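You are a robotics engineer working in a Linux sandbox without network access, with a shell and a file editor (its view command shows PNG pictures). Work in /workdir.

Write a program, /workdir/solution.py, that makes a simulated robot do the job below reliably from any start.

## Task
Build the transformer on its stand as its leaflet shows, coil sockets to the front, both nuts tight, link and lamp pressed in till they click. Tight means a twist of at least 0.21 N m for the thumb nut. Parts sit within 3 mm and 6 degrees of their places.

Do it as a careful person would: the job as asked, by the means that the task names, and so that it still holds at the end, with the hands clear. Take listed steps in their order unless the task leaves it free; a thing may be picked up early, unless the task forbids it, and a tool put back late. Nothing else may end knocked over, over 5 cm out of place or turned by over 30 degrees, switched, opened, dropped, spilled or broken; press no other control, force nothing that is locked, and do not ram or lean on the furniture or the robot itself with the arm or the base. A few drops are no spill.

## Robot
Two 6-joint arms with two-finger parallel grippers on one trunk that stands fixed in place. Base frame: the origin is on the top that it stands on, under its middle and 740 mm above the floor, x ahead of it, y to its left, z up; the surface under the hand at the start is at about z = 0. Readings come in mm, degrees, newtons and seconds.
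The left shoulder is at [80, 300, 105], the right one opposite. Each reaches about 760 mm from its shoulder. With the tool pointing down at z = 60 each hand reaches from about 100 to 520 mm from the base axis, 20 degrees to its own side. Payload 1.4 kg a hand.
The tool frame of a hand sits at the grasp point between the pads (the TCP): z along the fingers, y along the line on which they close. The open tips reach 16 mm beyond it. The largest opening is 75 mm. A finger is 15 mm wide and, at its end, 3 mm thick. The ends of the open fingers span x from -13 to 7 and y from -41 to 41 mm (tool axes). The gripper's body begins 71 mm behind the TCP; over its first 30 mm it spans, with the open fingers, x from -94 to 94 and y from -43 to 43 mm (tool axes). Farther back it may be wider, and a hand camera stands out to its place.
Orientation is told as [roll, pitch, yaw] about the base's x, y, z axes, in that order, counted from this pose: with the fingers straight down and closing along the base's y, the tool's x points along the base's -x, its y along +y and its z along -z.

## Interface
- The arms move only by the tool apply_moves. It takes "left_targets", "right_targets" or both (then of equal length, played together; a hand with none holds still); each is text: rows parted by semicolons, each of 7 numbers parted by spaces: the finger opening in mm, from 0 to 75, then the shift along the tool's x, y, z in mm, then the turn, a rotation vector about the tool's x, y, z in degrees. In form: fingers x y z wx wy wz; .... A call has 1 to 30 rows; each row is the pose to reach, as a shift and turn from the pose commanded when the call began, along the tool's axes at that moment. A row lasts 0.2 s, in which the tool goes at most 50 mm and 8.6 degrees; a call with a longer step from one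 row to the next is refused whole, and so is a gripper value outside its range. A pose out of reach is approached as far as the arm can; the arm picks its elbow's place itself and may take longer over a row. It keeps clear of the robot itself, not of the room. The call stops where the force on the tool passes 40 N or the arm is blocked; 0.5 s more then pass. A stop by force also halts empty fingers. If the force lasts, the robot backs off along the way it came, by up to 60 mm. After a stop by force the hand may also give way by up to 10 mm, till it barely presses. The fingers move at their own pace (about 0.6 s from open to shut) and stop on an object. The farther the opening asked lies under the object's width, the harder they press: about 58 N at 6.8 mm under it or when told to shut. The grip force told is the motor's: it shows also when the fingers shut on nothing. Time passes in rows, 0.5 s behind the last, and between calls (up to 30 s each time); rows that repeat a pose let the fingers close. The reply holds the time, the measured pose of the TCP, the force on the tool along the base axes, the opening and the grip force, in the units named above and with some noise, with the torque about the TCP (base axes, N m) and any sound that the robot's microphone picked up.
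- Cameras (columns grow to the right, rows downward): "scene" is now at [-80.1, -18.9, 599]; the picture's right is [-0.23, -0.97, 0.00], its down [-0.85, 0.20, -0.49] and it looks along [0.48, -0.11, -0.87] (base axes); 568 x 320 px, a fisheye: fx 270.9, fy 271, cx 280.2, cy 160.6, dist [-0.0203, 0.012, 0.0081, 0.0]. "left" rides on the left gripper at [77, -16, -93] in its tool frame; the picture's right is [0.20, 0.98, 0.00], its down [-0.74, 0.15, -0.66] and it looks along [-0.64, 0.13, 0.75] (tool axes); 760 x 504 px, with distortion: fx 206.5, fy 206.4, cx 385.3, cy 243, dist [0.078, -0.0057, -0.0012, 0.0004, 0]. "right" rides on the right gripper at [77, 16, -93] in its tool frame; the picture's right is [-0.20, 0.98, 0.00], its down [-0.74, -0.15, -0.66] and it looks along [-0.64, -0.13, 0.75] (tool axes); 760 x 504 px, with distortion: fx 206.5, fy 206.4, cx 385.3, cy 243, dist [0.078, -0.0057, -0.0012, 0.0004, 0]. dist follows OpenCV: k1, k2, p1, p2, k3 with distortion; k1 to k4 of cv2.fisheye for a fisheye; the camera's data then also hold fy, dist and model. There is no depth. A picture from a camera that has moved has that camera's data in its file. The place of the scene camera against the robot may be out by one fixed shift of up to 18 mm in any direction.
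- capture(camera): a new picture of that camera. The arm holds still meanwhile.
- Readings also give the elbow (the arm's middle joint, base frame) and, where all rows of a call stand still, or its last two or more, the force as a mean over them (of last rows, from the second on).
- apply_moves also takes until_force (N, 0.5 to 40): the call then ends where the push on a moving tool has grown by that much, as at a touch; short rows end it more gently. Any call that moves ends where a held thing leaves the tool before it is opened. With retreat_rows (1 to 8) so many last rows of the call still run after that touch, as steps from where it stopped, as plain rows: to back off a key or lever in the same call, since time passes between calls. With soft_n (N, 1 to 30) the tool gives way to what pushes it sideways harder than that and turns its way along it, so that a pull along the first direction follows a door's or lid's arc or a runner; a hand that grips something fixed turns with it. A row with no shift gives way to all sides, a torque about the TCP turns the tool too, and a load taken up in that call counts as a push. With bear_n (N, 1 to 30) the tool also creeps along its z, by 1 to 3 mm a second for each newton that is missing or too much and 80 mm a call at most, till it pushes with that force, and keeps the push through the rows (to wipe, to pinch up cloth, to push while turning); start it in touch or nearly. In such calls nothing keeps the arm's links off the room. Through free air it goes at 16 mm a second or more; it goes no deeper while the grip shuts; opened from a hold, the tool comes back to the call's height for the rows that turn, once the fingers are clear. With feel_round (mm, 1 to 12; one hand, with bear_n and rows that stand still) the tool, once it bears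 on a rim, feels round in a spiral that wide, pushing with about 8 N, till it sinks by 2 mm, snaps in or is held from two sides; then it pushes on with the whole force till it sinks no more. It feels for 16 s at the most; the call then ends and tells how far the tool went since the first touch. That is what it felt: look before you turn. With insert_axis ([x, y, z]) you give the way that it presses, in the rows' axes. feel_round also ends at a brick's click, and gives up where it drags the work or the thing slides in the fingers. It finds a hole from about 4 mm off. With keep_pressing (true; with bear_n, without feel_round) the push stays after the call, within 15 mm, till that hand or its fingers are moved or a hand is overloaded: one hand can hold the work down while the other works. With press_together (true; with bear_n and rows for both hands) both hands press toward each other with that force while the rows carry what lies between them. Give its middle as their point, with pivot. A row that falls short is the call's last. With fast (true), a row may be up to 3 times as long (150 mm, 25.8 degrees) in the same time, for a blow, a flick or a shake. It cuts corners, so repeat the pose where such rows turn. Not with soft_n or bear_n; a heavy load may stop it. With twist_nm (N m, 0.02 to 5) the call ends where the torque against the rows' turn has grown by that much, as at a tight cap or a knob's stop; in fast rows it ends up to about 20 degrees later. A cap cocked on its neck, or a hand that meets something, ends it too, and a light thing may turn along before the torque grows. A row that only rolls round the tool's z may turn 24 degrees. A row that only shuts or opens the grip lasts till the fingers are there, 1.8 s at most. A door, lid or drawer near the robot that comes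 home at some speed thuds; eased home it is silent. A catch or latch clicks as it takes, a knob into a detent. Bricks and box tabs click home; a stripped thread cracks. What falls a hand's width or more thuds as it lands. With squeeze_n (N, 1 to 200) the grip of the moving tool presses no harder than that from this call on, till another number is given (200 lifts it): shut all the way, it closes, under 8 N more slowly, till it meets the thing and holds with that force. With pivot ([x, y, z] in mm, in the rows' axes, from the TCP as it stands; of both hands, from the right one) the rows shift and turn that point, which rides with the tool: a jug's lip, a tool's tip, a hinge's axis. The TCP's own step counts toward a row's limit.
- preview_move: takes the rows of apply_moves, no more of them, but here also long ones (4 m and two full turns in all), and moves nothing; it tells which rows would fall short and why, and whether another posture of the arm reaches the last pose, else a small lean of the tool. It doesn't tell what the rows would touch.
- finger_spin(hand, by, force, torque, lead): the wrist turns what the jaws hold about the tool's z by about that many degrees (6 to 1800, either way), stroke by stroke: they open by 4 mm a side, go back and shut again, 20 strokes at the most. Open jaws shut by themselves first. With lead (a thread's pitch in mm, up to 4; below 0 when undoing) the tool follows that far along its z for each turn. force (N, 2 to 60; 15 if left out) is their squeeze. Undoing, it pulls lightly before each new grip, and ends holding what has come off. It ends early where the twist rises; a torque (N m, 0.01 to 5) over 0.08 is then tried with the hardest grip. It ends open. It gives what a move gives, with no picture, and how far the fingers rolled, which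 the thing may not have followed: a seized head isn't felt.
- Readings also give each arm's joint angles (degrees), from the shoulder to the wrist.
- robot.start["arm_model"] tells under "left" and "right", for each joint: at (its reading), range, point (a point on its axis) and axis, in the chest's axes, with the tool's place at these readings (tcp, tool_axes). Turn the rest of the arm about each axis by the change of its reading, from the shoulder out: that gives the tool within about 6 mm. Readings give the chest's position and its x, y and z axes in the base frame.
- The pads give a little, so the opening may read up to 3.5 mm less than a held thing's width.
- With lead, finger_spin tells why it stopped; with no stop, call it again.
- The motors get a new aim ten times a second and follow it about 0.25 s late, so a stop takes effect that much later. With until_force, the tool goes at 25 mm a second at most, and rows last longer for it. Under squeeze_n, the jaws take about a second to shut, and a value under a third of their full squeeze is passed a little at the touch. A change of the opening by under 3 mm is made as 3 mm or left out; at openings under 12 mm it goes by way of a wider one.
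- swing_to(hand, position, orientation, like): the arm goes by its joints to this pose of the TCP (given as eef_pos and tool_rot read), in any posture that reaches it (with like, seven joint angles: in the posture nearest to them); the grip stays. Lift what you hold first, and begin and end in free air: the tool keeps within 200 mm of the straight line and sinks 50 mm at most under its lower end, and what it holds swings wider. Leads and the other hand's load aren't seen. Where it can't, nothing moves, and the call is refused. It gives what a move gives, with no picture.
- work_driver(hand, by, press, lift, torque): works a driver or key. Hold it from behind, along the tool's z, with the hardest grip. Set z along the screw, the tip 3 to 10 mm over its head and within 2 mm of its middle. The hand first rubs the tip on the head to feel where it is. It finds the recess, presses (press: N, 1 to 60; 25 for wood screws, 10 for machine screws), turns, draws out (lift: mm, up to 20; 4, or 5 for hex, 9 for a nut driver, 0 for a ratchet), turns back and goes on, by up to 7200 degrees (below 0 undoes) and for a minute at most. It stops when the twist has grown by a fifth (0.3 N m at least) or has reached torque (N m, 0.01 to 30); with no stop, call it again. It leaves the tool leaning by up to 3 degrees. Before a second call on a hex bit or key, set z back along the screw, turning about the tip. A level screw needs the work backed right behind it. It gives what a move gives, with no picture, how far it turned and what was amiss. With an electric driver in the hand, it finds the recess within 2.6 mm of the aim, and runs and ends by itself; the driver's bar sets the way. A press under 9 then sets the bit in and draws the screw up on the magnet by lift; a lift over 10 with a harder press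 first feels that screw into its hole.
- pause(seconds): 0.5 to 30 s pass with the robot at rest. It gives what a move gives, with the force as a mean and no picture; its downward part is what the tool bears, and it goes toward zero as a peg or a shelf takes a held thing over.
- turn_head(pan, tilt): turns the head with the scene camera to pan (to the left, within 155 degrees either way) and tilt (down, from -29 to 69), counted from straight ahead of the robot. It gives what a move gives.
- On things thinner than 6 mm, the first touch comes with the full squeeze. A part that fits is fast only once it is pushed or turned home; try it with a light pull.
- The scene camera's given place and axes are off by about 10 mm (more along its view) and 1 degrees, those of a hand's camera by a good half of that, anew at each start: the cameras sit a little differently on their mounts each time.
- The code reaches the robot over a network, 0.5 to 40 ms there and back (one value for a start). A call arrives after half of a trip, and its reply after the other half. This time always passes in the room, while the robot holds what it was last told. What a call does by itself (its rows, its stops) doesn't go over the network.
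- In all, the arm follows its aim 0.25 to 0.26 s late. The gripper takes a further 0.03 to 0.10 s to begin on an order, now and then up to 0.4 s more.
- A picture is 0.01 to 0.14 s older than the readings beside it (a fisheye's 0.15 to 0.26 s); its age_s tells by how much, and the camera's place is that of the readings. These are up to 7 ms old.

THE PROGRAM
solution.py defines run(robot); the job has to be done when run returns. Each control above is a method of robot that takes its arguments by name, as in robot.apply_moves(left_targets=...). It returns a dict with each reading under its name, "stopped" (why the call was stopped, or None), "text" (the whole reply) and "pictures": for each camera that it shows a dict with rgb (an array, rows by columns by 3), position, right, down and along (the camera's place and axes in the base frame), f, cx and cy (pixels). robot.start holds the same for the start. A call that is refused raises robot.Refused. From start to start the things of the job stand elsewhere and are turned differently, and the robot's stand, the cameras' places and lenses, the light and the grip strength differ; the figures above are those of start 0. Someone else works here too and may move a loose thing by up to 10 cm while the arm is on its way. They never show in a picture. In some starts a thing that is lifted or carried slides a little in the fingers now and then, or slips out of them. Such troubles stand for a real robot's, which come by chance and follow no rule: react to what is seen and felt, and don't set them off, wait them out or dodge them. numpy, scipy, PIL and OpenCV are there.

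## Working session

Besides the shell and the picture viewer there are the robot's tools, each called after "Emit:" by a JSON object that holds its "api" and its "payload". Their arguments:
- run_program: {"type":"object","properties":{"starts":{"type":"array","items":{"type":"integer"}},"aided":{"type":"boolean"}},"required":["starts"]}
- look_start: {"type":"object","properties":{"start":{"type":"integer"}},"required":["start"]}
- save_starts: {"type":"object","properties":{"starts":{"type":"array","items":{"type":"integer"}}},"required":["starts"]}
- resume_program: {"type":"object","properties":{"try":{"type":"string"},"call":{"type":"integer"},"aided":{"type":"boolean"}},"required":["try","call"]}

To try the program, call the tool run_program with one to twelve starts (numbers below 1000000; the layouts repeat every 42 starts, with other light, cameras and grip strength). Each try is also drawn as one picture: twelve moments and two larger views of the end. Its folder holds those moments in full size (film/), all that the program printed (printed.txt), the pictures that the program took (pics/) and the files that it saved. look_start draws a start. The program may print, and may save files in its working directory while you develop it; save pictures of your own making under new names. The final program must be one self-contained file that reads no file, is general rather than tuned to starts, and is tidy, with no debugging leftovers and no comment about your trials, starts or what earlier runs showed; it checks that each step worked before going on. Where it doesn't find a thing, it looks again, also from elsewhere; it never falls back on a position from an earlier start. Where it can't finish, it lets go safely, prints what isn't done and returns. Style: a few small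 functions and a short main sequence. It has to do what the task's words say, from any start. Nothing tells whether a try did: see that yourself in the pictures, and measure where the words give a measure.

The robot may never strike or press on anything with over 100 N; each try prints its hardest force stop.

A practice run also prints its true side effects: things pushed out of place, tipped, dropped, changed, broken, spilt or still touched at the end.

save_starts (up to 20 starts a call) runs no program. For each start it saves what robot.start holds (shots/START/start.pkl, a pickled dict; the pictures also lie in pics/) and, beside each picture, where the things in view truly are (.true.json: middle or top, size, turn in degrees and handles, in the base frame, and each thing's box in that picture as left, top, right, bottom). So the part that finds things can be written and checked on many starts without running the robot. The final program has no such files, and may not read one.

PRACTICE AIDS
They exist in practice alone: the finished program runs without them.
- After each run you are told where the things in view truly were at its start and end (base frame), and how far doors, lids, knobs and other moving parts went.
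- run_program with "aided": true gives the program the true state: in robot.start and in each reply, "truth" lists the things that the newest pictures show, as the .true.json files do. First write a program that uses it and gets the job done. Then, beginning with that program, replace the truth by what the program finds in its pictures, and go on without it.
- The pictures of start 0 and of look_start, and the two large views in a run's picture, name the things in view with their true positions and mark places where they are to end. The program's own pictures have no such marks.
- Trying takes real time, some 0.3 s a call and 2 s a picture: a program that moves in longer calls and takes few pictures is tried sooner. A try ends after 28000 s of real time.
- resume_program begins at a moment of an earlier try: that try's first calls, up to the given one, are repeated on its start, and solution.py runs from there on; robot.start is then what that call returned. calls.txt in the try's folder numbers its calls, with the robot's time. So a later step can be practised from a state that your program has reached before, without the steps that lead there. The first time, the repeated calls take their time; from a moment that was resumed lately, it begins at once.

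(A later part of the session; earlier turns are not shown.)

```bash
cd /workdir; ls; wc -l src/* dev/x1.py; cat dev/mk.sh; cat dev/x1.py; cat src/z_dev*
```

```text
__pycache__
dev
pics
runs
shots
solution.py
src
start0
  130 src/a_geom.py
  123 src/b_shapes.py
  154 src/c_view.py
  211 src/d_find.py
   68 src/e_terrain.py
  244 src/f_arm.py
   56 src/g_things.py
  163 src/h_cell.py
   81 src/i_plan.py
  148 src/j_skills.py
   81 src/k_nuts.py
   68 src/m_main.py
   83 src/z_dev.py
   30 dev/x1.py
 1640 total
#!/bin/bash
cat /workdir/src/[a-z]_*.py "$@" > /workdir/solution.py && python -m py_compile /workdir/solution.py
def report(cell):
    tr = [truth_pose(x) for x in cell.robot.start.get("truth", []) + cell.robot.seen]; S = cell.stand.pose
    ys = np.array([-70, -120, -170, -270]); W = S @ inv(shift(335.5 if S[0, 3] > 305 else 285.5, ys[abs(ys - S[1, 3]).argmin()]))
    out = []
    for t in cell.things[1:]:
        d = [norm((apply(W @ p[1], t.shape.middle[None]) - apply(t.pose, t.shape.middle[None]))) for p in tr if p and p[0] in t.name.split() and t.pose is not None]
        f = [l for l in LOG if l[0] == "find" and l[1] == t.name]
        out.append(f"{t.name.split()[0]} {f[-1][2]}x{len(f)}" + (" BAD" if not d or min(d) > 4 else ""))
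    print(", ".join(out))
def body(robot, cell):
    if not cell:
        robot.seen = []; cap = robot._r.capture
        def capture(**k):
            robot.n += 1; r = cap(**k); robot.seen += r.get("truth", []); return r
        robot.capture = capture
        cell = Cell(robot); CELL.append(cell); get_bearings(cell); report(cell); checkpoint(cell, "survey")
    if not cell.parts[0].seated:
        for thing in cell.parts[4:5] + cell.parts[7:]: persist(bring_within_reach, cell, thing)
    for thing in cell.parts:
        if thing.name == "link" and not hasattr(cell, "tight"):
            a, b = cell.parts[5:7]
            for n, lim in ((b, .12), (a, .12), (b, .35), (a, .35), (b, .35)): persist(tighten, cell, n, lim)
            cell.tight = 1; checkpoint(cell, "tight")
        if thing.seated: continue
        persist(install, cell, thing, tries=4)
        if thing.shape is NUT: persist(run_down, cell, thing)
        checkpoint(cell, thing.name.split()[0])
    for arm in cell.arms.values(): cell.park(arm, cell.terrain())
    print("DONE")
def run(robot): session(robot, body)


# ---- development only
import pickle, time, io, os, traceback
np.set_printoptions(precision=2, suppress=True, linewidth=170)
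LOG, TEXT, LOUD = [], [], {"!", "tight"}
def note(kind, *a):
    if kind == "move":
        arm, want, cmd, options = a
        LOG.append((kind, arm.side, want, cmd, arm.q, arm.sag, arm.way, arm.tool(), options, {k: v for k, v in arm.reply.items() if k not in ("pictures", "truth")}, arm.load))
        t = arm.reply["text"]
        extra = [l for l in t.split("\n") if not l.startswith(("left_", "right_", "clock", "chest", "head", "left joints", "right joints"))]
        if extra: note("!", extra)
    elif kind == "look":
        arm, view = a
        LOG.append((kind, arm.side, view.picture, view.pose, view.table, arm.q, arm.width, arm.model.mount(), view.located, view.fit.share, view.fit.support,
                    (arm.held.name, arm.grip) if arm.held else None, [(t.name, t.pose) for t in CELL[0].things if t.pose is not None] if CELL else []))
        TEXT.append(f"look {sum(l[0] == 'look' for l in LOG) - 1} {arm.side} {view.fit.share:.2f} {view.fit.support:.0f} fix {(arm.tool() - arm.model.tool(arm.q))[:3, 3]}")
    else:
        LOG.append((kind,) + a)
        TEXT.append(" ".join(str(x) for x in (kind,) + a))
        if kind in LOUD: print(TEXT[-1])
CELL = []
class Counted:
    def __init__(self, robot): self._r, self.n, self.start, self.Refused, self.truth = robot, 0, robot.start, robot.Refused, {}
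    def __getattr__(self, name):
        f = getattr(self._r, name)
        def call(**k):
            self.n += 1
            r = f(**k); self.last = r
            return r
        return call
def checkpoint(cell, label):
    shapes = {id(v): k for k, v in globals().items() if isinstance(v, Shape)}
    class P(pickle.Pickler):
        def persistent_id(self, o):
            if isinstance(o, type) and globals().get(o.__name__) is o and o.__module__ == Cell.__module__: return ("class", o.__name__)
            if o is cell.robot: return ("robot",)
            if isinstance(o, Plan): return ("plan", {**o._asdict(), "arm": None})
            if isinstance(o, Thing): return ("thing", o.name)
            if isinstance(o, Shape) and id(o) in shapes: return ("class", shapes[id(o)])
            if isinstance(o, View): return ("view", o.picture, o.pose, o.riders, o.table)
    state = {t.name: {k: v for k, v in t.__dict__.items() if k in ("pose", "seated", "last_seen", "arm", "grip", "idle", "opening", "bottom")} for t in cell.things}
    d = dict(cell.__dict__)
    for k in ("ground", "litter", "bare"): d[k] = cv2.imencode(".png", np.uint16(d[k] * 10))[1]
    if label == "mishap": label += str(cell.robot.n)
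    with open(f"ck_{label}.pkl", "wb") as f: P(f).dump((cell.robot.n, state, d, cell.robot.start if "pictures" in cell.robot.start else None))
    TEXT.append(f"ck {label} {cell.robot.n}")
def restore(robot, path):
    stand = Thing("stand", STAND); things = {t.name: t for t in [stand, Thing("holder", HOLDER)] + parts_list(stand)}
    class U(pickle.Unpickler):
        def persistent_load(self, p):
            if p[0] == "class": return globals()[p[1]]
            if p[0] == "plan": return Plan(**p[1])
            if p[0] == "robot": return robot
            if p[0] == "thing": return things[p[1]]
            v = View(p[1], p[2], p[3]); v.table = p[4]; return v
    robot.n, state, d, robot.start = U(open(path, "rb")).load()
    for k, v in state.items(): things[k].__dict__.update(v)
    cell = Cell.__new__(Cell); cell.__dict__.update(d)
    for a in cell.arms.values(): a.__dict__.setdefault("lever", np.zeros(3))
    for k in ("ground", "litter", "bare"): setattr(cell, k, (cv2.imdecode(d[k], -1) / 10).astype(np.float32 if k == "ground" else np.uint8))
    return cell
def truth_pose(x):
    n = x['name']; c = x.get('centre'); y = x.get('yaw', 0)
    kind = [k for k in ('core', 'coil', 'yoke', 'bar', 'nut', 'link', 'lamp', 'holder') if k in n.split()]
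    if not kind: return None
    kind = kind[0]; T = pose(c) @ turn(2, y - 90)
    if kind == 'coil': return n.split()[0], pose((c[0], c[1], c[2] - 23)) @ turn(2, y + 90) @ shift(10.5, 0, 0)
    if x['tilt'] > 45: T = T @ turn(1, 90)
    T = T @ shift(0, 0, -x['size'][2] / 2)
    if kind == 'nut': T[2, 3] -= .5
    return kind, T
def session(robot, body):
    resumed = robot.start["clock"] > 1; robot = Counted(robot)
    try:
        if resumed: CELL.append(restore(robot, open("/workdir/dev/resume.txt").read().strip()))
        body(robot, CELL[0] if resumed else None)
    except Exception:
        print(traceback.format_exc()[-260:])
    finally:
        print(" ".join(f"{l[1].split()[0]}{l[2][:3].round(1)}".replace("  ", " ") for l in LOG if l[0] == "seated"), [l[2] for l in LOG if l[0] == "inserted"])
        pickle.dump(LOG, open('log.pkl', 'wb')); open("notes.txt", "w").write("\n".join(TEXT))
```

```bash
cd /workdir; cat src/a_geom* src/b_shapes* src/c_view*
```

```text
"""Build the demountable transformer on its stand, guided by the cameras.

Units are mm, degrees, N and s. Poses are 4x4 matrices in a world frame that is tied to the stand.
"""
from collections import namedtuple
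from itertools import product

import cv2
import numpy as np
from scipy.optimize import least_squares
from scipy.spatial import ConvexHull
from scipy.spatial.transform import Rotation

inv, norm = np.linalg.inv, np.linalg.norm
X, Y, Z = 0, 1, 2
EYE = np.eye(4)
RNG = np.random.default_rng(0)


class Failed(Exception):
    """A step did not work out."""


# ---------------------------------------------------------------- poses

def pose(position=(0, 0, 0), rotation=np.eye(3)):
    T = np.tile(EYE, np.broadcast_shapes(np.shape(position)[:-1], np.shape(rotation)[:-2]) + (1, 1))
    T[..., :3, :3], T[..., :3, 3] = rotation, position
    return T


def shift(x=0., y=0., z=0.):
    return pose(np.stack(np.broadcast_arrays(x, y, z), -1))


def turn(axis, degrees):
    angle, i, j = np.radians(degrees), (axis + 1) % 3, (axis + 2) % 3
    T = np.tile(EYE, np.shape(angle) + (1, 1))
    T[..., i, i] = T[..., j, j] = np.cos(angle)
    T[..., j, i], T[..., i, j] = np.sin(angle), -np.sin(angle)
    return T


def twist(v):
    """The pose given by a shift and a rotation vector."""
    v = np.asarray(v, float)
    return pose(v[..., :3], Rotation.from_rotvec(v[..., 3:], degrees=True).as_matrix())


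def untwist(T):
    return np.concatenate([T[..., :3, 3], Rotation.from_matrix(T[..., :3, :3]).as_rotvec(degrees=True)], -1)


def apply(T, points):
    return points @ np.swapaxes(T[..., :3, :3], -1, -2) + T[..., None, :3, 3]


def unit(v):
    return v / (norm(v, axis=-1, keepdims=True) + 1e-12)


def apart(A, B):
    """Distance and angle between two poses."""
    d = untwist(inv(A) @ B)
    return norm(d[..., :3], axis=-1), norm(d[..., 3:], axis=-1)


def above(T, height):
    return shift(z=height) @ T


def spread(*sigmas):
    return np.diag(np.square(np.array(sigmas, float)))


# ---------------------------------------------------------------- arm kinematics

DOWN = turn(Y, 180)
SHOULDER = {"right": np.array([60., -300, 105]), "left": np.array([60., 300, 105])}
LIMITS = {"right": np.array([[-148, -88, 24, -88, -88, -118], [173, 118, 175, 88, 88, 118.]]),
          "left": np.array([[-173, -88, 24, -88, -88, -118], [148, 118, 175, 88, 88, 118.]])}
LINKS = [(shift(), Z, 1, 0), (shift(20), Y, 1, 0), (shift(z=264), Y, 1, -90),
         (shift(245, 0, 60), Y, 1, -90), (shift(z=-74), X, -1, 0), (shift(), Z, -1, 0)]
TOOL = shift(-44, 0, -166.3) @ DOWN
MASSES = [(1, (0, 0, 132), 1.47), (2, (122, 0, 54), .98), (3, (20, 0, -55), .47), (4, (0, 0, -20), .4), (5, (-10, 0, -90), .7)]


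def link_frames(side, q):
    frames = [pose(SHOULDER[side])]
    for j, (offset, axis, sign, zero) in enumerate(LINKS):
        frames.append(frames[-1] @ offset @ turn(axis, sign * q[..., j] + zero))
    return frames[1:]


def forward(side, q):
    return link_frames(side, q)[-1] @ TOOL


def backward(side, T):
    """Joint angles for tool poses; outside the limits where there are none."""
    wrist = T @ inv(TOOL)
    x, y, z = np.moveaxis(wrist[..., :3, 3] - SHOULDER[side], -1, 0)
    q1 = np.degrees(np.arctan2(y, x))
    M = turn(Z, -q1) @ wrist
    pitch = np.arctan2(M[..., 0, 2], M[..., 2, 2])
    out, up, fore = np.hypot(x, y) - 20 + 74 * np.sin(pitch), z + 74 * np.cos(pitch), np.hypot(245, 60)
    d = np.hypot(out, up)
    q2 = np.arctan2(out, up) - np.arccos(np.clip((264 ** 2 + d * d - fore ** 2) / (2 * 264 * d), -1, 1))
    q3 = np.pi + np.arctan2(60, 245) - np.arccos(np.clip((264 ** 2 + fore ** 2 - d * d) / (2 * 264 * fore), -1, 1))
    rest = [q2, q3, pitch - q2 - q3 + np.pi, np.arcsin(np.clip(M[..., 1, 2], -1, 1)), -np.arctan2(M[..., 1, 0], M[..., 1, 1])]
    return np.stack([q1] + [np.degrees(a) for a in rest], -1)


def joint_room(side, q):
    return np.minimum(q - LIMITS[side][0], LIMITS[side][1] - q).min(-1)


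def joint_torques(side, q, loads):
    """Torques (N m) of forces, each given as (link, point on that link, force)."""
    frames, torques = link_frames(side, q), np.zeros(np.shape(q))
    for link, point, force in loads:
        at = apply(frames[link], np.array([point], float))[..., 0, :]
        for j in range(link + 1):
            axis = LINKS[j][2] * frames[j][..., :3, LINKS[j][1]]
            torques[..., j] += (axis * np.cross(at - frames[j][..., :3, 3], force)).sum(-1) / 1000
    return torques


def own_weight(side, q):
    return joint_torques(side, q, [(link, point, (0, 0, -9.81 * mass)) for link, point, mass in MASSES])


# ---------------------------------------------------------------- shapes

def pm(half):
    return -half, half


def box(xs, ys, zs):
    return np.array([(x, y, z) for x in xs for y in ys for z in zs], float)


def ring(x, y, radius, z, n=16):
    a = np.arange(n) * 2 * np.pi / n
    return np.c_[x + radius * np.cos(a), y + radius * np.sin(a), np.full(n, z)]


def rod(x, y, *radii_at_heights, n=16):
    return np.vstack([ring(x, y, radius, z, n) for radius, z in radii_at_heights])


def skin(corners, step):
    """Points spread over the surface of a convex solid."""
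    points = [corners]
    for a, b, c in corners[ConvexHull(corners).simplices]:
        n = int(2 * max(norm(b - a), norm(c - a), norm(c - b)) / step) + 1
        u, v = np.mgrid[:n + 1, :n + 1].reshape(2, -1) / n
        points.append((a + np.outer(u, b - a) + np.outer(v, c - a))[u + v < 1.001])
    points = np.vstack(points)
    return points[np.unique(np.round(points / step), axis=0, return_index=True)[1]]


class Shape:
    """Convex solids, each (colour, corners[, edge radius]), and the rims of holes in upward faces."""

    def __init__(self, solids, holes=()):
        self.solids = [(s[0], s[1]) for s in solids]
        self.corners = np.vstack([s[1] for s in solids])
        self.middle = (self.corners.min(0) + self.corners.max(0)) / 2
        self.reach = norm(self.corners - self.middle, axis=1).max()
        self.colours = list(dict.fromkeys(s[0] for s in solids))
        self.skins = [skin(s[1], max(3, self.reach / 12)) for s in solids]
        hulls = [ConvexHull(s[1]) for s in solids]
        planes = [np.unique(h.equations.round(5), axis=0) for h in hulls]
        self.planes, self.first = np.vstack(planes), np.cumsum([0] + [len(p) for p in planes[:-1]])
        lines = [(a, b, EYE[Z, :3], EYE[Z, :3], 0) for rim in holes for a, b in zip(rim, np.roll(rim, 1, 0))]
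        for hull, solid in zip(hulls, solids):
            normals = hull.equations[:, :3]
            lines += [(*hull.points[np.delete(hull.simplices[f], k)], normals[f], normals[g], sum(solid[2:]))
                      for f, others in enumerate(hull.neighbors) for k, g in enumerate(others)
                      if g > f and normals[f] @ normals[g] < .9995]
        self.sample_edges(lines)

    def sample_edges(self, lines, step=2.5):
        rows = []
        for a, b, left, right, radius in lines:
            length = norm(b - a)
            n = max(1, round(length / step))
            rows += [np.r_[a + t * (b - a), unit(b - a), left, right, radius, length / n]
                     for t in (np.arange(n) + .5) / n if min(t, 1 - t) * length >= radius]
        rows = np.array(rows)
        P, left, right = rows[:, :3], rows[:, 6:9], rows[:, 9:12]
        filled = sum((self.depth(P + .2 * (u * left + v * right)) < 0) * 1 for u in pm(1) for v in pm(1))
        rows = rows[np.where((left * right).sum(1) < .3, filled % 2 == 1, self.depth(P + .2 * (left + right)) > 0)]
        self.points, self.along, self.left, self.right, self.radius, self.length = np.split(rows, [3, 6, 9, 12, 13], 1)
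        self.sharp = abs((self.left * self.right).sum(1) - .875) > .12499

    def depth(self, points):
        """About the distance from the shape, below zero inside it."""
        return np.maximum.reduceat(points @ self.planes[:, :3].T + self.planes[:, 3], self.first, axis=-1).min(-1)

    def hides(self, eye, points):
        e, p = (v @ self.planes[:, :3].T + self.planes[:, 3] + .15 for v in (eye, points))
        t = e / np.where(e == p, 1e-9, e - p)
        enter = np.maximum.reduceat(np.where(e > 0, np.where(p > 0, 2, t), 0), self.first, axis=1)
        leave = np.minimum.reduceat(np.where((e <= 0) & (p > 0), t, 1), self.first, axis=1)
        return (enter < leave).any(1)

    def outline(self, eye):
        """Indices and places of the edge samples that show from the eye."""
        sight = eye - self.points
        a, b = (self.left * sight).sum(1) > 0, (self.right * sight).sum(1) > 0
        k = np.flatnonzero((a != b) | (a & self.sharp))
        k = k[~self.hides(eye, self.points[k])]
        outward, grazing = self.left[k] + self.right[k], unit(np.cross(self.along[k], sight[k]))
        grazing *= np.sign((grazing * outward).sum(1, keepdims=True))
        return k, self.points[k] + self.radius[k] * (np.where((a != b)[k, None], grazing, unit(outward)) - outward)


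PLATE_TOP, POST_Y, POST_TOP, LEG_Y, SOCKET_X, SOCKET_TOP = 15, 76, 133.5, 35, -35, 24
PINS = [("steel", rod(0, y, (1, 0), (2, 3), (2, 15), n=8)) for y in pm(9.5)]
STAND = Shape([("green", box(pm(62), pm(95), (0, PLATE_TOP)), 2)]
              + [("steel", rod(0, y, (4, PLATE_TOP), (4, POST_TOP))) for y in pm(POST_Y)]
              + [("green", box((11.5 * s, 15.5 * s), pm(30), (PLATE_TOP, 20.5)), .7) for s in pm(1)]
              + [("green", box(pm(9.5), (46.5 * s, 50.5 * s), (PLATE_TOP, 20.5)), .7) for s in pm(1)]
              + [("green", box((59 * s, 84.4 * s), (58 * t, 82.6 * t), (0, 1.2))) for s in pm(1) for t in pm(1)])
CORE = Shape([("iron", box(pm(10), pm(45), (0, 20)))] + [("iron", box(pm(10), (25 * s, 45 * s), (0, 70))) for s in pm(1)])
YOKE = Shape([("iron", box(pm(10), pm(45), (0, 20)))])
BAR = Shape([("steel", box(pm(12), pm(90), (0, 12)))], [ring(0, y, 4.8, 12) for y in pm(POST_Y)])
NUT = Shape([("brass", rod(0, 0, (15, 0), (15, 15), n=32))], [ring(0, 0, 4.1, 15, 12)])
LINK = Shape([("yellow", box(pm(6), pm(15), (15, 36)), 1.5)] + PINS)
LAMP = Shape([("white", box(pm(8), pm(15), (13.2, 31.5)), 1), ("brass", rod(0, 0, (5.4, 31.5), (5.4, 38), n=12)),
              ("white", rod(0, 0, (4.8, 40.4), (6, 43), (5.8, 45.7), (4.3, 48.2), (1.5, 49.8), n=12))] + PINS)
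HOLDER = Shape([("beech", box(pm(22), pm(56), (0, 20)))], [ring(0, a + b, 2.7, 20, 8) for a in pm(31) for b in pm(9.5)])


def coil_shape(colour):
    return Shape([(colour, box(pm(24), pm(24), (44, 46))), ("copper", box(pm(20.3), pm(20.3), (2, 44))),
                  (colour, box((-45, -24), pm(19), (0, SOCKET_TOP))), (colour, box(pm(24), pm(24), (0, 2)))],
                 [box(pm(10.5), pm(10.5), [46])[[0, 1, 3, 2]]] + [ring(SOCKET_X, y, 2.25, SOCKET_TOP, 8) for y in pm(9.5)])


FINGER = np.vstack([box((-5.5, 6.5), (0, 3), [16]), box((-20, 7.5), (0, 5.5), [0]), box((-90, 8), (0, 22), [-48]), box((-97, 8), (2, 23), [-62])])
PALM = [box((-100, 12), pm(43), (-100, -62)), rod(-44, 0, (33, -100), (33, -130), (45, -150), (45, -200)),
        box((10, 94), pm(33), (-112, -76))]
FINGER_SHAPE = Shape([("iron", FINGER + [0, -1, 0]), ("iron", FINGER + [1, 2, 1])])
FINGER_SKIN = np.vstack([p[(p[:, Z] > -25) == fine] for fine, step in ((True, 3), (False, 7)) for p in [skin(FINGER, step)]])
PALM_SKIN = np.vstack([skin(corners, 11) for corners in PALM])


def hand_points(opening):
    finger = FINGER_SKIN + [0, opening / 2, 0]
    return np.vstack([finger, finger * [1, -1, 1], PALM_SKIN])


# ---------------------------------------------------------------- pictures and edge fitting

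def sample(image, uv):
    n = uv.size // 2
    grid = np.pad(np.float32(uv).reshape(n, 2), ((0, 256 - n % 256), (0, 0))).reshape(-1, 256, 2)
    found = cv2.remap(image, grid, None, cv2.INTER_CUBIC, borderMode=cv2.BORDER_REPLICATE)
    return found.reshape(-1, 3)[:n].reshape(uv.shape[:-1] + (3,))


def given_pose(picture):
    return pose(picture["position"], Rotation.from_matrix(np.array([picture[k] for k in ("right", "down", "along")]).T).as_matrix())


class View:
    """A picture, its camera's pose, and what rides in front of that camera as (shape, pose in the camera's frame)."""

    def __init__(self, picture, camera, riders=()):
        self.picture, self.pose, self.riders, self.table = picture, camera, [], None
        self.rgb = cv2.GaussianBlur(picture["rgb"].astype(np.float32), (0, 0), .6)
        self.image = self.rgb @ np.array([[.58, .58, .58], [1.06, -1.06, 0], [.61, .61, -1.22]], np.float32).T
        self.open = np.ones(self.rgb.shape[:2], np.uint8)
        for shape, T in riders:
            self.add_rider(shape, T)

    def add_rider(self, shape, T):
        self.riders.append((shape, T))
        for points in shape.skins:
            uv, seen = self.project(apply(T, points))
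            if seen.any():
                outline = cv2.convexHull(uv.clip(-2000, 2000).astype(np.int32))
                cv2.polylines(cv2.fillConvexPoly(self.open, outline, 0), [outline], True, 0, 7)

    def project(self, points):
        """Pixels of points in the camera's frame, and whether they lie in the picture."""
        x, y, z = np.moveaxis(points, -1, 0)
        p, r = self.picture, np.hypot(x, y) + 1e-9
        d = p["dist"]
        if p["model"] == "fisheye":
            t = np.arctan2(r, z)
            u, v = np.array([x, y]) * t * np.polyval([d[3], d[2], d[1], d[0], 1], t * t) / r
        else:
            x, y = np.array([x, y]) / np.maximum(z, r / 3)
            s = x * x + y * y
            k = np.polyval([d[4], d[1], d[0], 1], s)
            u, v = x * k + 2 * d[2] * x * y + d[3] * (s + 2 * x * x), y * k + d[2] * (s + 2 * y * y) + 2 * d[3] * x * y
        uv = np.stack([p["f"] * u + p["cx"], p["fy"] * v + p["cy"]], -1)
        return uv, (z > .45 * r) & (uv > 4).all(-1) & (uv < np.array(self.rgb.shape[1::-1]) - 5).all(-1)

    def shows(self, points):
        """Pixels of points in the camera's frame, and whether they lie in the picture and beside the riders."""
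        uv, seen = self.project(points)
        seen[seen] = self.open[tuple(uv[seen].astype(int).T[::-1])] > 0
        return uv, seen

    def hidden(self, points, others):
        """Which points (camera frame) lie behind the riders or behind other (shape, world pose) pairs."""
        hidden = np.zeros(len(points), bool)
        for shape, T in self.riders + [(shape, inv(self.pose) @ T) for shape, T in others]:
            near = ~hidden & (norm(np.cross(unit(points), apply(T, shape.middle[None])), axis=1) < shape.reach)
            if near.any():
                hidden[near] = shape.hides(inv(T)[:3, 3], apply(inv(T), points[near]))
        return hidden

    def clearness(self, points, others):
        """How well the picture shows points on the bench, from 0 to 1."""
        local = apply(inv(self.pose), points)
        return (self.shows(local)[1] & ~self.hidden(local, others)) * np.minimum(1, 200 ** 2 * self.pose[Z, 3] / norm(local, axis=1) ** 3)

    def edges(self, shape, T, others):
        """The edge samples in sight: points on the shape, pixels, directions across the edge, weights."""
        M = inv(self.pose) @ T
        k, points = shape.outline(inv(M)[:3, 3])
        uv, seen = self.project(apply(M, points))
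        seen[seen] = ~self.hidden(apply(M, points[seen]), others)
        k, points, uv = k[seen], points[seen], uv[seen]
        along = self.project(apply(M, points + shape.along[k] * shape.length[k]))[0] - uv
        return points, uv, unit(along)[:, ::-1] * [-1, 1], np.minimum(norm(along, axis=1) / 3, 1)

    def nearest_edges(self, uv, across, reach):
        """How far off the nearest clear edge in the picture lies, and how clear it is."""
        steps, n = np.arange(-reach - 1, reach + 1.01, .5), np.arange(len(uv))
        beside = np.arange(-1, 2)[:, None] * (across[:, None, None, ::-1] * [-1, 1])
        profile = sample(self.image, uv[:, None, None] + steps[:, None, None] * across[:, None, None] + beside).mean(2)
        slope = norm(profile[:, 2:] - profile[:, :-2], axis=2)
        inner = slope[:, 1:-1]
        score = (inner >= slope[:, :-2]) * (inner > slope[:, 2:]) * inner / (inner + 20) * np.exp(-.5 * (steps[2:-2] / (.6 * reach)) ** 2)
        i = score.argmax(1)
        a, b, c = slope[n, i], slope[n, i + 1], slope[n, i + 2]
        offset = steps[i + 2] + .25 * (a - c) / np.minimum(a - 2 * b + c, -1e-6)
        return np.clip(offset, -reach, reach), (score[n, i] > 0) * b * b / (b * b + 100)


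def sightings(views, group, T, others):
    """(view, points in the group's frame, pixels, across, weights) for a rigid group of (shape, pose) at pose T."""
    for view in views:
        found = [view.edges(shape, T @ G, [(s, T @ H) for s, H in group if H is not G] + list(others)) for shape, G in group]
        points = np.vstack([apply(G, f[0]) for (_, G), f in zip(group, found)])
        if len(points) > 5:
            yield (view, points, *(np.concatenate([f[i] for f in found]) for i in (1, 2, 3)))


class Fit:
    """A group's pose, drawn from a guess onto the edges in the pictures; share is the part of its outline that was found."""

    def __init__(self, views, group, guess, prior, covariance, others=(), reaches=(5, 3, 2, 2)):
        self.pose, self.share, self.support, self.information = guess, 0., 0., np.zeros((6, 6))
        for reach in reaches:
            seen = list(sightings(views, group, self.pose, others))
            if seen:
                self.step(seen, reach, prior, inv(covariance))

    def step(self, seen, reach, prior, stiffness):
        nudges, rows = self.pose @ twist(np.eye(6) * .05), []
        for view, points, uv, across, weights in seen:
            offset, clear = view.nearest_edges(uv, across, reach)
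            moved = view.project(apply(inv(view.pose) @ nudges, points))[0] - uv
            rows.append(np.c_[(moved * across).sum(-1).T / .05, -offset, clear * weights, weights])
        J, (miss, clear, weights) = np.vstack(rows)[:, :6], np.vstack(rows)[:, 6:].T
        change, off = np.zeros(6), untwist(inv(prior) @ self.pose)
        for i in range(6):
            w = clear / (1 + ((miss + J @ change) / max(.4, reach * .5 * .7 ** i)) ** 2) ** 2
            self.information = J.T @ (J * w[:, None])
            change = -np.linalg.solve(self.information + stiffness, J.T @ (w * miss) + stiffness @ off)
        self.pose = self.pose @ twist(change)
        self.support = (clear * (abs(miss + J @ change) < .8)).sum()
        self.share = self.support / weights.sum()


def promising(view, group, centre, covariance, others, count, samples):
    """Of many random poses about the centre, those that lay the outline best on edges."""
    for _, points, uv, across, weights in sightings([view], group, centre, others):
        k = slice(None, None, 1 + len(points) // 400)
        poses = centre @ twist(RNG.multivariate_normal(np.zeros(6), covariance, samples))
        pixels = view.project(apply(inv(view.pose) @ poses, points[k]))[0]
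        doubt = np.median(norm(pixels - uv[k], axis=-1))
        if doubt > 1.5:
            gap = min(3., doubt / 8 + .7)
            soft = cv2.GaussianBlur(view.image, (0, 0), gap)
            slope = norm(sample(soft, pixels + gap * across[k]) - sample(soft, pixels - gap * across[k]), axis=-1)
            return list(poses[np.argsort(-(slope / (slope + 25)) @ weights[k])[:count]])
    return []


def align(view, group, prior, covariance, others=(), rounds=1):
    """Fit a group whose pose is known only roughly. Further rounds try out what the best fit leaves loose."""
    fits, centre, doubt = [Fit([view], group, prior, prior, covariance, others)], prior, covariance
    for _ in range(rounds):
        guesses = promising(view, group, centre, doubt, others, 1 + rounds, 200 + 300 * rounds ** 2)
        fits += [Fit([view], group, guess, prior, covariance, others, (12, 8, 5, 3, 2, 2)[3 - rounds:]) for guess in guesses]
        best = max(fits, key=lambda fit: fit.share)
        centre, doubt = best.pose, inv(best.information / (8 * best.support + 1) + inv(covariance))
    return max(fits, key=lambda fit: fit.share)
```

```bash
cd /workdir; cat src/d_find* src/e_terrain*
```

```text
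# ---------------------------------------------------------------- finding things by colour and outline

# Mean and spread of brightness, red against green and blue against green: logarithms, relative to the bench top.
COLOURS = {"bench": (-.08, -.003, .012, .2, .024, .04), "side bench": (0, -.11, .21, .2, .022, .03),
           "iron": (-.95, -.035, .06, .27, .05, .08), "green": (-.7, -.22, .11, .25, .04, .05),
           "steel": (.05, -.06, .14, .35, .025, .035), "white": (.2, -.065, .145, .3, .026, .036),
           "red": (-.9, 1.05, 0, .3, .25, .17), "blue": (-.75, -.42, .72, .3, .15, .18),
           "copper": (-1.05, .65, -.55, .25, .13, .2), "brass": (-.55, .15, -.62, .28, .05, .16),
           "yellow": (-.35, .17, -1.25, .25, .05, .3), "beech": (-.22, .155, -.18, .25, .04, .06)}
UPRIGHT, UPSIDE_DOWN = [shift()], [turn(Y, 180)]
ON_FACE, ON_END = [turn(Y, 90), turn(Y, -90)], [turn(X, 90), turn(X, -90)]


def bench_colour(view):
    """The colour of the bench top, the commonest brownish one in front of the robot."""
    grid = np.mgrid[120:480:6, -300:300:6, :1].reshape(3, -1).T
    uv, seen = view.shows(apply(inv(view.pose), grid))
    r, g, b = sample(view.rgb, uv[seen]).T
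    brown = (r > 1.25 * b) & (r > 1.03 * g) & (r < 1.35 * g)
    return np.median([r[brown], g[brown], b[brown]], 1)


def colour_misfits(view, uv):
    rgb = sample(view.rgb, uv).clip(0)
    logs, glare = np.log((rgb + 8) / (view.table + 8)), ((rgb.min(-1, keepdims=True) - 145) / 70).clip(0, 1)
    features = np.stack([logs.mean(-1), logs[..., 0] - logs[..., 1], logs[..., 2] - logs[..., 1]], -1)
    features = np.float32(features + glare * (COLOURS["white"][:3] - features))
    return {name: 3 * np.log1p((((features - np.float32(c[:3])) / np.float32(c[3:])) ** 2).sum(-1) / 3) for name, c in COLOURS.items()}


def colour_scores(view, uv, colours):
    """From -1 to 1: how much the pixels look like each of the colours."""
    misfit = colour_misfits(view, uv)
    ground, best = np.minimum(misfit["bench"], misfit["side bench"]), np.min(list(misfit.values()), 0)
    return np.stack([np.minimum((ground - misfit[c]) / 1.5, 1.5 - (misfit[c] - best) / 2).clip(-1, 1) for c in colours], -1)


def likeness(views, shape, T, others):
    """How well the colours in the pictures agree with a shape at pose T, and the share of it in sight."""
    points = np.vstack([skin + .8 * unit(skin.mean(0) - skin) for skin in shape.skins])
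    colour = np.concatenate([[shape.colours.index(c)] * len(skin) for (c, _), skin in zip(shape.solids, shape.skins)])
    sums, counts, total = np.zeros(len(shape.colours)), np.zeros(len(shape.colours)), 1e-9
    for view in views:
        M = inv(view.pose) @ T
        eye = inv(M)[:3, 3]
        k = np.flatnonzero(~shape.hides(eye, points + 2 * unit(eye - points)))
        uv, seen = view.shows(apply(M, points[k]))
        seen[seen] = ~view.hidden(apply(M, points[k[seen]]), others)
        total, k = total + len(k), k[seen]
        if len(k):
            np.add.at(sums, colour[k], colour_scores(view, uv[seen], shape.colours)[np.arange(len(k)), colour[k]])
            np.add.at(counts, colour[k], 1)
    worst = (sums / (counts + 1e-9))[counts > 5].min(initial=1)
    return sums.sum() / (counts.sum() + 1e-9) * np.clip(worst + 1.2, .2, 1), counts.sum() / total


def standing_out(views, shape, T, others):
    """The share of the top round a resting shape that differs from it in colour."""
    corners = apply(T, shape.corners)
    outline = cv2.convexHull(np.float32(corners[:, None, :2] + ring(0, 0, 9, 0)[:, :2]).reshape(-1, 2))[:, 0]
    around = np.vstack([np.linspace(a, b, int(norm(b - a) / 4) + 1) for a, b in zip(outline, np.roll(outline, 1, 0))])
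    alike = [[False]]
    for view in views:
        local = apply(inv(view.pose), np.c_[around, np.full(len(around), corners[:, Z].min())])
        uv, seen = view.shows(local)
        alike.append(colour_scores(view, uv[seen & ~view.hidden(local, others + [(shape, T)])], shape.colours[:1])[:, 0] > .5)
    return 1 - np.concatenate(alike).mean()


def rating(views, shape, fit, others):
    agreement, in_sight = likeness(views, shape, fit.pose, others)
    return fit.share * agreement * min(1, in_sight / .4) * standing_out(views, shape, fit.pose, others) ** 2


class Chart:
    """A level grid over the bench on which pictures and shapes are projected."""

    def __init__(self, centre, half, step, height):
        n = np.int32(np.broadcast_to(half, 2) / step)
        self.origin, self.step, self.height = centre[:2] - n * step, step, height
        self.points = np.moveaxis(np.mgrid[:2 * n[0] + 1, :2 * n[1] + 1, :1][..., 0], 0, -1) * step + np.r_[self.origin, height]

    def draw(self, image, eye, corners, value):
        sight = corners - eye
        cast = eye + sight * ((eye[Z] - self.height) / np.maximum(-sight[:, Z], 5))[:, None]
        cv2.fillConvexPoly(image, cv2.convexHull(np.int32((cast[:, 1::-1] - self.origin[::-1]) / self.step * 8)), value, shift=3)

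    def covered(self, view, things):
        mask = np.zeros(self.points.shape[:2], np.uint8)
        for shape, T in things:
            for _, corners in shape.solids:
                self.draw(mask, view.pose[:3, 3], apply(T, corners), 1)
        return cv2.dilate(mask, np.ones((3, 3))) > 0

    def scores(self, view, colours, others):
        """Colour scores, zero where the view is blocked or known things account for it."""
        uv, seen = view.shows(apply(inv(view.pose), self.points))
        scores = colour_scores(view, uv, colours) * seen[..., None]
        for shape, T in others:
            mask = self.covered(view, [(shape, T)])
            if mask.any():
                theirs = colour_scores(view, uv[mask], shape.colours).max(-1, keepdims=True)
                scores[mask] = (scores[mask] - theirs.clip(0)).clip(0) * (theirs < 0)
                seen &= ~mask | (scores.max(-1) > 0)
        return scores.astype(np.float32), seen

    def stencil(self, eye, shape, T):
        """One layer for each of the shape's colours, with a negative border."""
        labels = np.zeros(self.points.shape[:2], np.uint8)
        for colour, corners in sorted(shape.solids, key=lambda s: -norm(apply(T, s[1]).mean(0) - eye)):
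            self.draw(labels, eye, apply(T, corners), shape.colours.index(colour) + 1)
        layers = np.float32(labels[..., None] == np.arange(1, len(shape.colours) + 1))
        return np.dstack([layers, -np.float32((cv2.dilate(labels, np.ones((5, 5))) > 0) & (labels == 0))])


def resting(shape, rest, floor=0.):
    """The shape in that attitude, centred over the origin and standing on the floor."""
    corners = apply(rest, shape.corners)
    return shift(*-(corners.min(0) + corners.max(0))[:2] / 2, floor - corners[:, Z].min()) @ rest


def blobs(views, shape, rest, others, centre, half, ground):
    """The likeliest places of a shape, by its colours as seen from straight above."""
    step = max(2.5, shape.reach / 20)
    chart = Chart(centre, half, step, apply(rest, shape.solids[0][1])[:, Z].max())
    total, weight = 0, 1e-7
    for view in views:
        scores, seen = chart.scores(view, shape.colours, others)
        near = (seen * view.pose[Z, 3] / norm(chart.points - view.pose[:3, 3], axis=-1) ** 3)[..., None]
        total, weight = total + near * scores, weight + near
    small = Chart(np.zeros(2), shape.reach + 3 * step, step, chart.height)
    stencils = [small.stencil(np.array([0, 0, 1e5]), shape, turn(Z, yaw) @ rest) for yaw in range(0, 360, 10)]
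    n = len(small.points) // 2
    scores = np.pad(with_border(total / weight * (ground.ravel()[cells_of(chart.points)] == 0)[..., None]), ((n, n), (n, n), (0, 0)))
    heat = np.max([cv2.matchTemplate(scores, s, cv2.TM_CCORR) / s.clip(0).sum() for s in stencils], 0)
    peaks = np.argwhere((heat >= cv2.dilate(heat, np.ones((n | 1, n | 1)))) & (heat > max(.03, .3 * heat.max())))
    return [chart.points[i, j] for i, j in sorted(peaks, key=lambda p: -heat[tuple(p)])[:8]]


def with_border(scores):
    """Adds the layer that meets a stencil's border."""
    return np.float32(np.dstack([scores, scores[..., 0].clip(0)]))


def best_views(views, point, others, count=3):
    around = point + box(pm(15), pm(15), (0, 10))

    def worth(view):
        local = apply(inv(view.pose), around)
        return (view.shows(local)[1] & ~view.hidden(local, others)).mean() * view.pose[Z, 3] / norm(local[0]) ** 2
    return [view for view in sorted(views, key=worth, reverse=True)[:count] if worth(view) > 0]


def match(views, shape, rest, others, spot, yaws):
    """The best poses of a resting shape near a spot, by the colours under its stencil."""
    step, slack = max(1.5, shape.reach / 30), 12
    half = 1.5 * shape.reach + 5 * step
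    inner, outer = Chart(spot, half, step, spot[Z]), Chart(spot, half + slack * step, step, spot[Z])
    poses = shift(*spot[:2]) @ turn(Z, yaws) @ rest
    total = 0
    for view in views:
        scores = with_border(outer.scores(view, shape.colours, others)[0])
        total += np.array([cv2.matchTemplate(scores, inner.stencil(view.pose[:3, 3], shape, T), cv2.TM_CCORR) for T in poses])
    best, found = total.max((1, 2)), []
    for k in np.argsort(-best):
        if best[k] > max(0, .75 * best.max()) and all(abs((yaws[k] - yaws[j] + 180) % 360 - 180) > 40 for j, _ in found):
            cell = np.array(np.unravel_index(total[k].argmax(), total[k].shape))
            found.append((k, shift(*outer.origin - inner.origin + cell * step) @ poses[k]))
    return [T for _, T in found[:4]]


def level_spread(T, slide, spin, rise=1., lean=.7):
    """Covariance, in its own frame, of a thing that may slide and spin on a level top."""
    R = np.kron(np.eye(2), T[:3, :3])
    return R.T @ spread(slide, slide, rise, lean, lean, spin) @ R


def search(views, shape, rests, others, centre, half, ground, yaws=np.arange(0, 360, 6), rise=1., lean=.7):
    """(rating, pose) of the best match of a shape in the area, away from the raised parts of the ground."""
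    best = 0., None
    for rest in rests:
        for spot in blobs(views, shape, rest, others, centre, half, ground):
            near = best_views(views, spot, others)
            for guess in match(near, shape, rest, others, spot, yaws) if near and best[0] < SURE else []:
                fit = Fit(near, [(shape, EYE)], guess, guess, level_spread(guess, 8, 10, rise, lean), others, (8, 5, 3, 2, 2))
                TRIED.append((rating(near, shape, fit, others), apply(fit.pose, shape.middle[None])[0]))
                best = max(best, (TRIED[-1][0], fit.pose), key=lambda b: b[0])
    return best


def onto_green(view, stand, covariance):
    """The camera pose, within the given doubt, that lays the stand's plate best on the green in the picture."""
    pixels = np.moveaxis(np.mgrid[:view.rgb.shape[0], :view.rgb.shape[1]][::-1], 0, -1)
    green = colour_scores(view, pixels, ["green"] * 3) * view.open[..., None]
    grid = np.mgrid[-84:85:7, -119:120:7, :1].reshape(3, -1).T + [0, 0, PLATE_TOP]
    depth = STAND.depth(grid - [0, 0, 1])
    points, sign = apply(stand, grid[abs(depth - 6) > 6]), np.where(depth < 0, 1, -1)[abs(depth - 6) > 6]
    mean, doubt = np.zeros(6), 2 * covariance
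    for _ in range(10):
        tries = RNG.multivariate_normal(mean, doubt, 400)
        uv, seen = view.project(apply(inv(view.pose @ twist(tries)), points))
        score = (sample(np.float32(green), uv)[..., 0] * seen) @ sign - (tries @ inv(covariance) * tries).sum(1)
        best = tries[np.argsort(-score)[:40]]
        mean, doubt = best.mean(0), .8 * np.cov(best.T) + .2 * doubt
    return view.pose @ twist(mean)


SURE = .35
TRIED = []


# ---------------------------------------------------------------- obstacles

MAP_ORIGIN, MAP_SIZE = np.array([-250, -900]), (1050, 1800)


def cells_of(points):
    i, j = (np.int32(points[..., k] - MAP_ORIGIN[k] + .5).clip(0, MAP_SIZE[k] - 1) for k in (X, Y))
    return i * MAP_SIZE[Y] + j


def disc(width):
    return cv2.getStructuringElement(cv2.MORPH_ELLIPSE, (int(width) | 1,) * 2)


def raised(ground, solids):
    """A copy of a height map with convex solids standing on it."""
    top = ground.copy()
    for corners in sorted(solids, key=lambda c: c[:, Z].max()):
        outline = cv2.convexHull(np.int32((corners[:, 1::-1] - MAP_ORIGIN[::-1]) * 8))
        cv2.fillConvexPoly(top, outline, float(corners[:, Z].max()), shift=3)
    return np.maximum(top, ground)


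def robot_ground(bases):
    """Heights of the robot's own arm bases and mast, given where each arm's base frame truly lies."""
    solids = [apply(base, corners + SHOULDER[side] * [1, 1, 0]) for side, base in bases.items()
              for corners in (box(pm(33), pm(97), (0, 8)), rod(0, 0, (44, 0), (44, 170)))]
    solids += [apply(bases["right"], corners) for corners in (rod(30, 0, (48, 0), (48, 25)), rod(15, 0, (40, 0), (40, 600)))]
    return raised(np.zeros(MAP_SIZE, np.float32), solids)


def clutter(views, things):
    """Maps of the places where the pictures show something unknown, and of those where they show the bare bench."""
    chart = Chart(MAP_ORIGIN + np.array(MAP_SIZE) / 2, np.array(MAP_SIZE) / 2, 2.5, 1)
    bare, seen = 0, 0
    for view in views:
        uv, shown = view.shows(apply(inv(view.pose), chart.points))
        shown &= ~chart.covered(view, things) & (norm(chart.points - view.pose[:3, 3], axis=-1) < 3 * view.pose[Z, 3])
        bench = np.zeros(shown.shape, np.uint8)
        bench[shown] = colour_scores(view, uv[shown], ["iron", "white", "green", "red", "blue", "beech"]).max(-1) < 0
        bare, seen = bare + np.int32(cv2.morphologyEx(bench, cv2.MORPH_OPEN, disc(3))), seen + shown
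    return [cv2.resize(np.uint8(m), MAP_SIZE[::-1], interpolation=cv2.INTER_NEAREST) for m in ((seen > 0) & (bare <= seen / 4), bare > seen / 2)]


def boards(cluttered, behind):
    """Heights of the big things: those behind the work are boards that lean back."""
    big = cv2.morphologyEx(cv2.morphologyEx(cluttered, cv2.MORPH_CLOSE, disc(7)), cv2.MORPH_OPEN, np.ones((80, 80)))
    back = np.arange(MAP_SIZE[X])[:, None] + MAP_ORIGIN[X] > behind
    return np.float32(np.where(back, np.cumsum(big * back, 0) * 2.8, big * 40).clip(0, 280))


class Terrain:
    """Height maps of the obstacles, grown by a few margins, each with a penalty for breaking it."""
    MARGINS = (1.5, .8, 1000), (4, 1.2, 30), (9, 6, 8), (18, 15, 2)

    def __init__(self, ground, things, litter):
        self.top = raised(ground, [apply(T, corners) for shape, T in things for _, corners in shape.solids])
        self.layers = [(np.float32(litter).ravel() * 16, 20)]
        for wide, high, cost in self.MARGINS:
            grown = cv2.dilate(self.top, disc(2 * wide))
            self.layers.append(((grown + np.where(grown > 2, high, 1)).ravel(), cost))

    def penalty(self, points):
        """For each set of points, the sum of the penalties that it earns."""
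        cells = cells_of(points)
        return sum(cost * (points[..., Z] < heights[cells]).any(-1) for heights, cost in self.layers)
```

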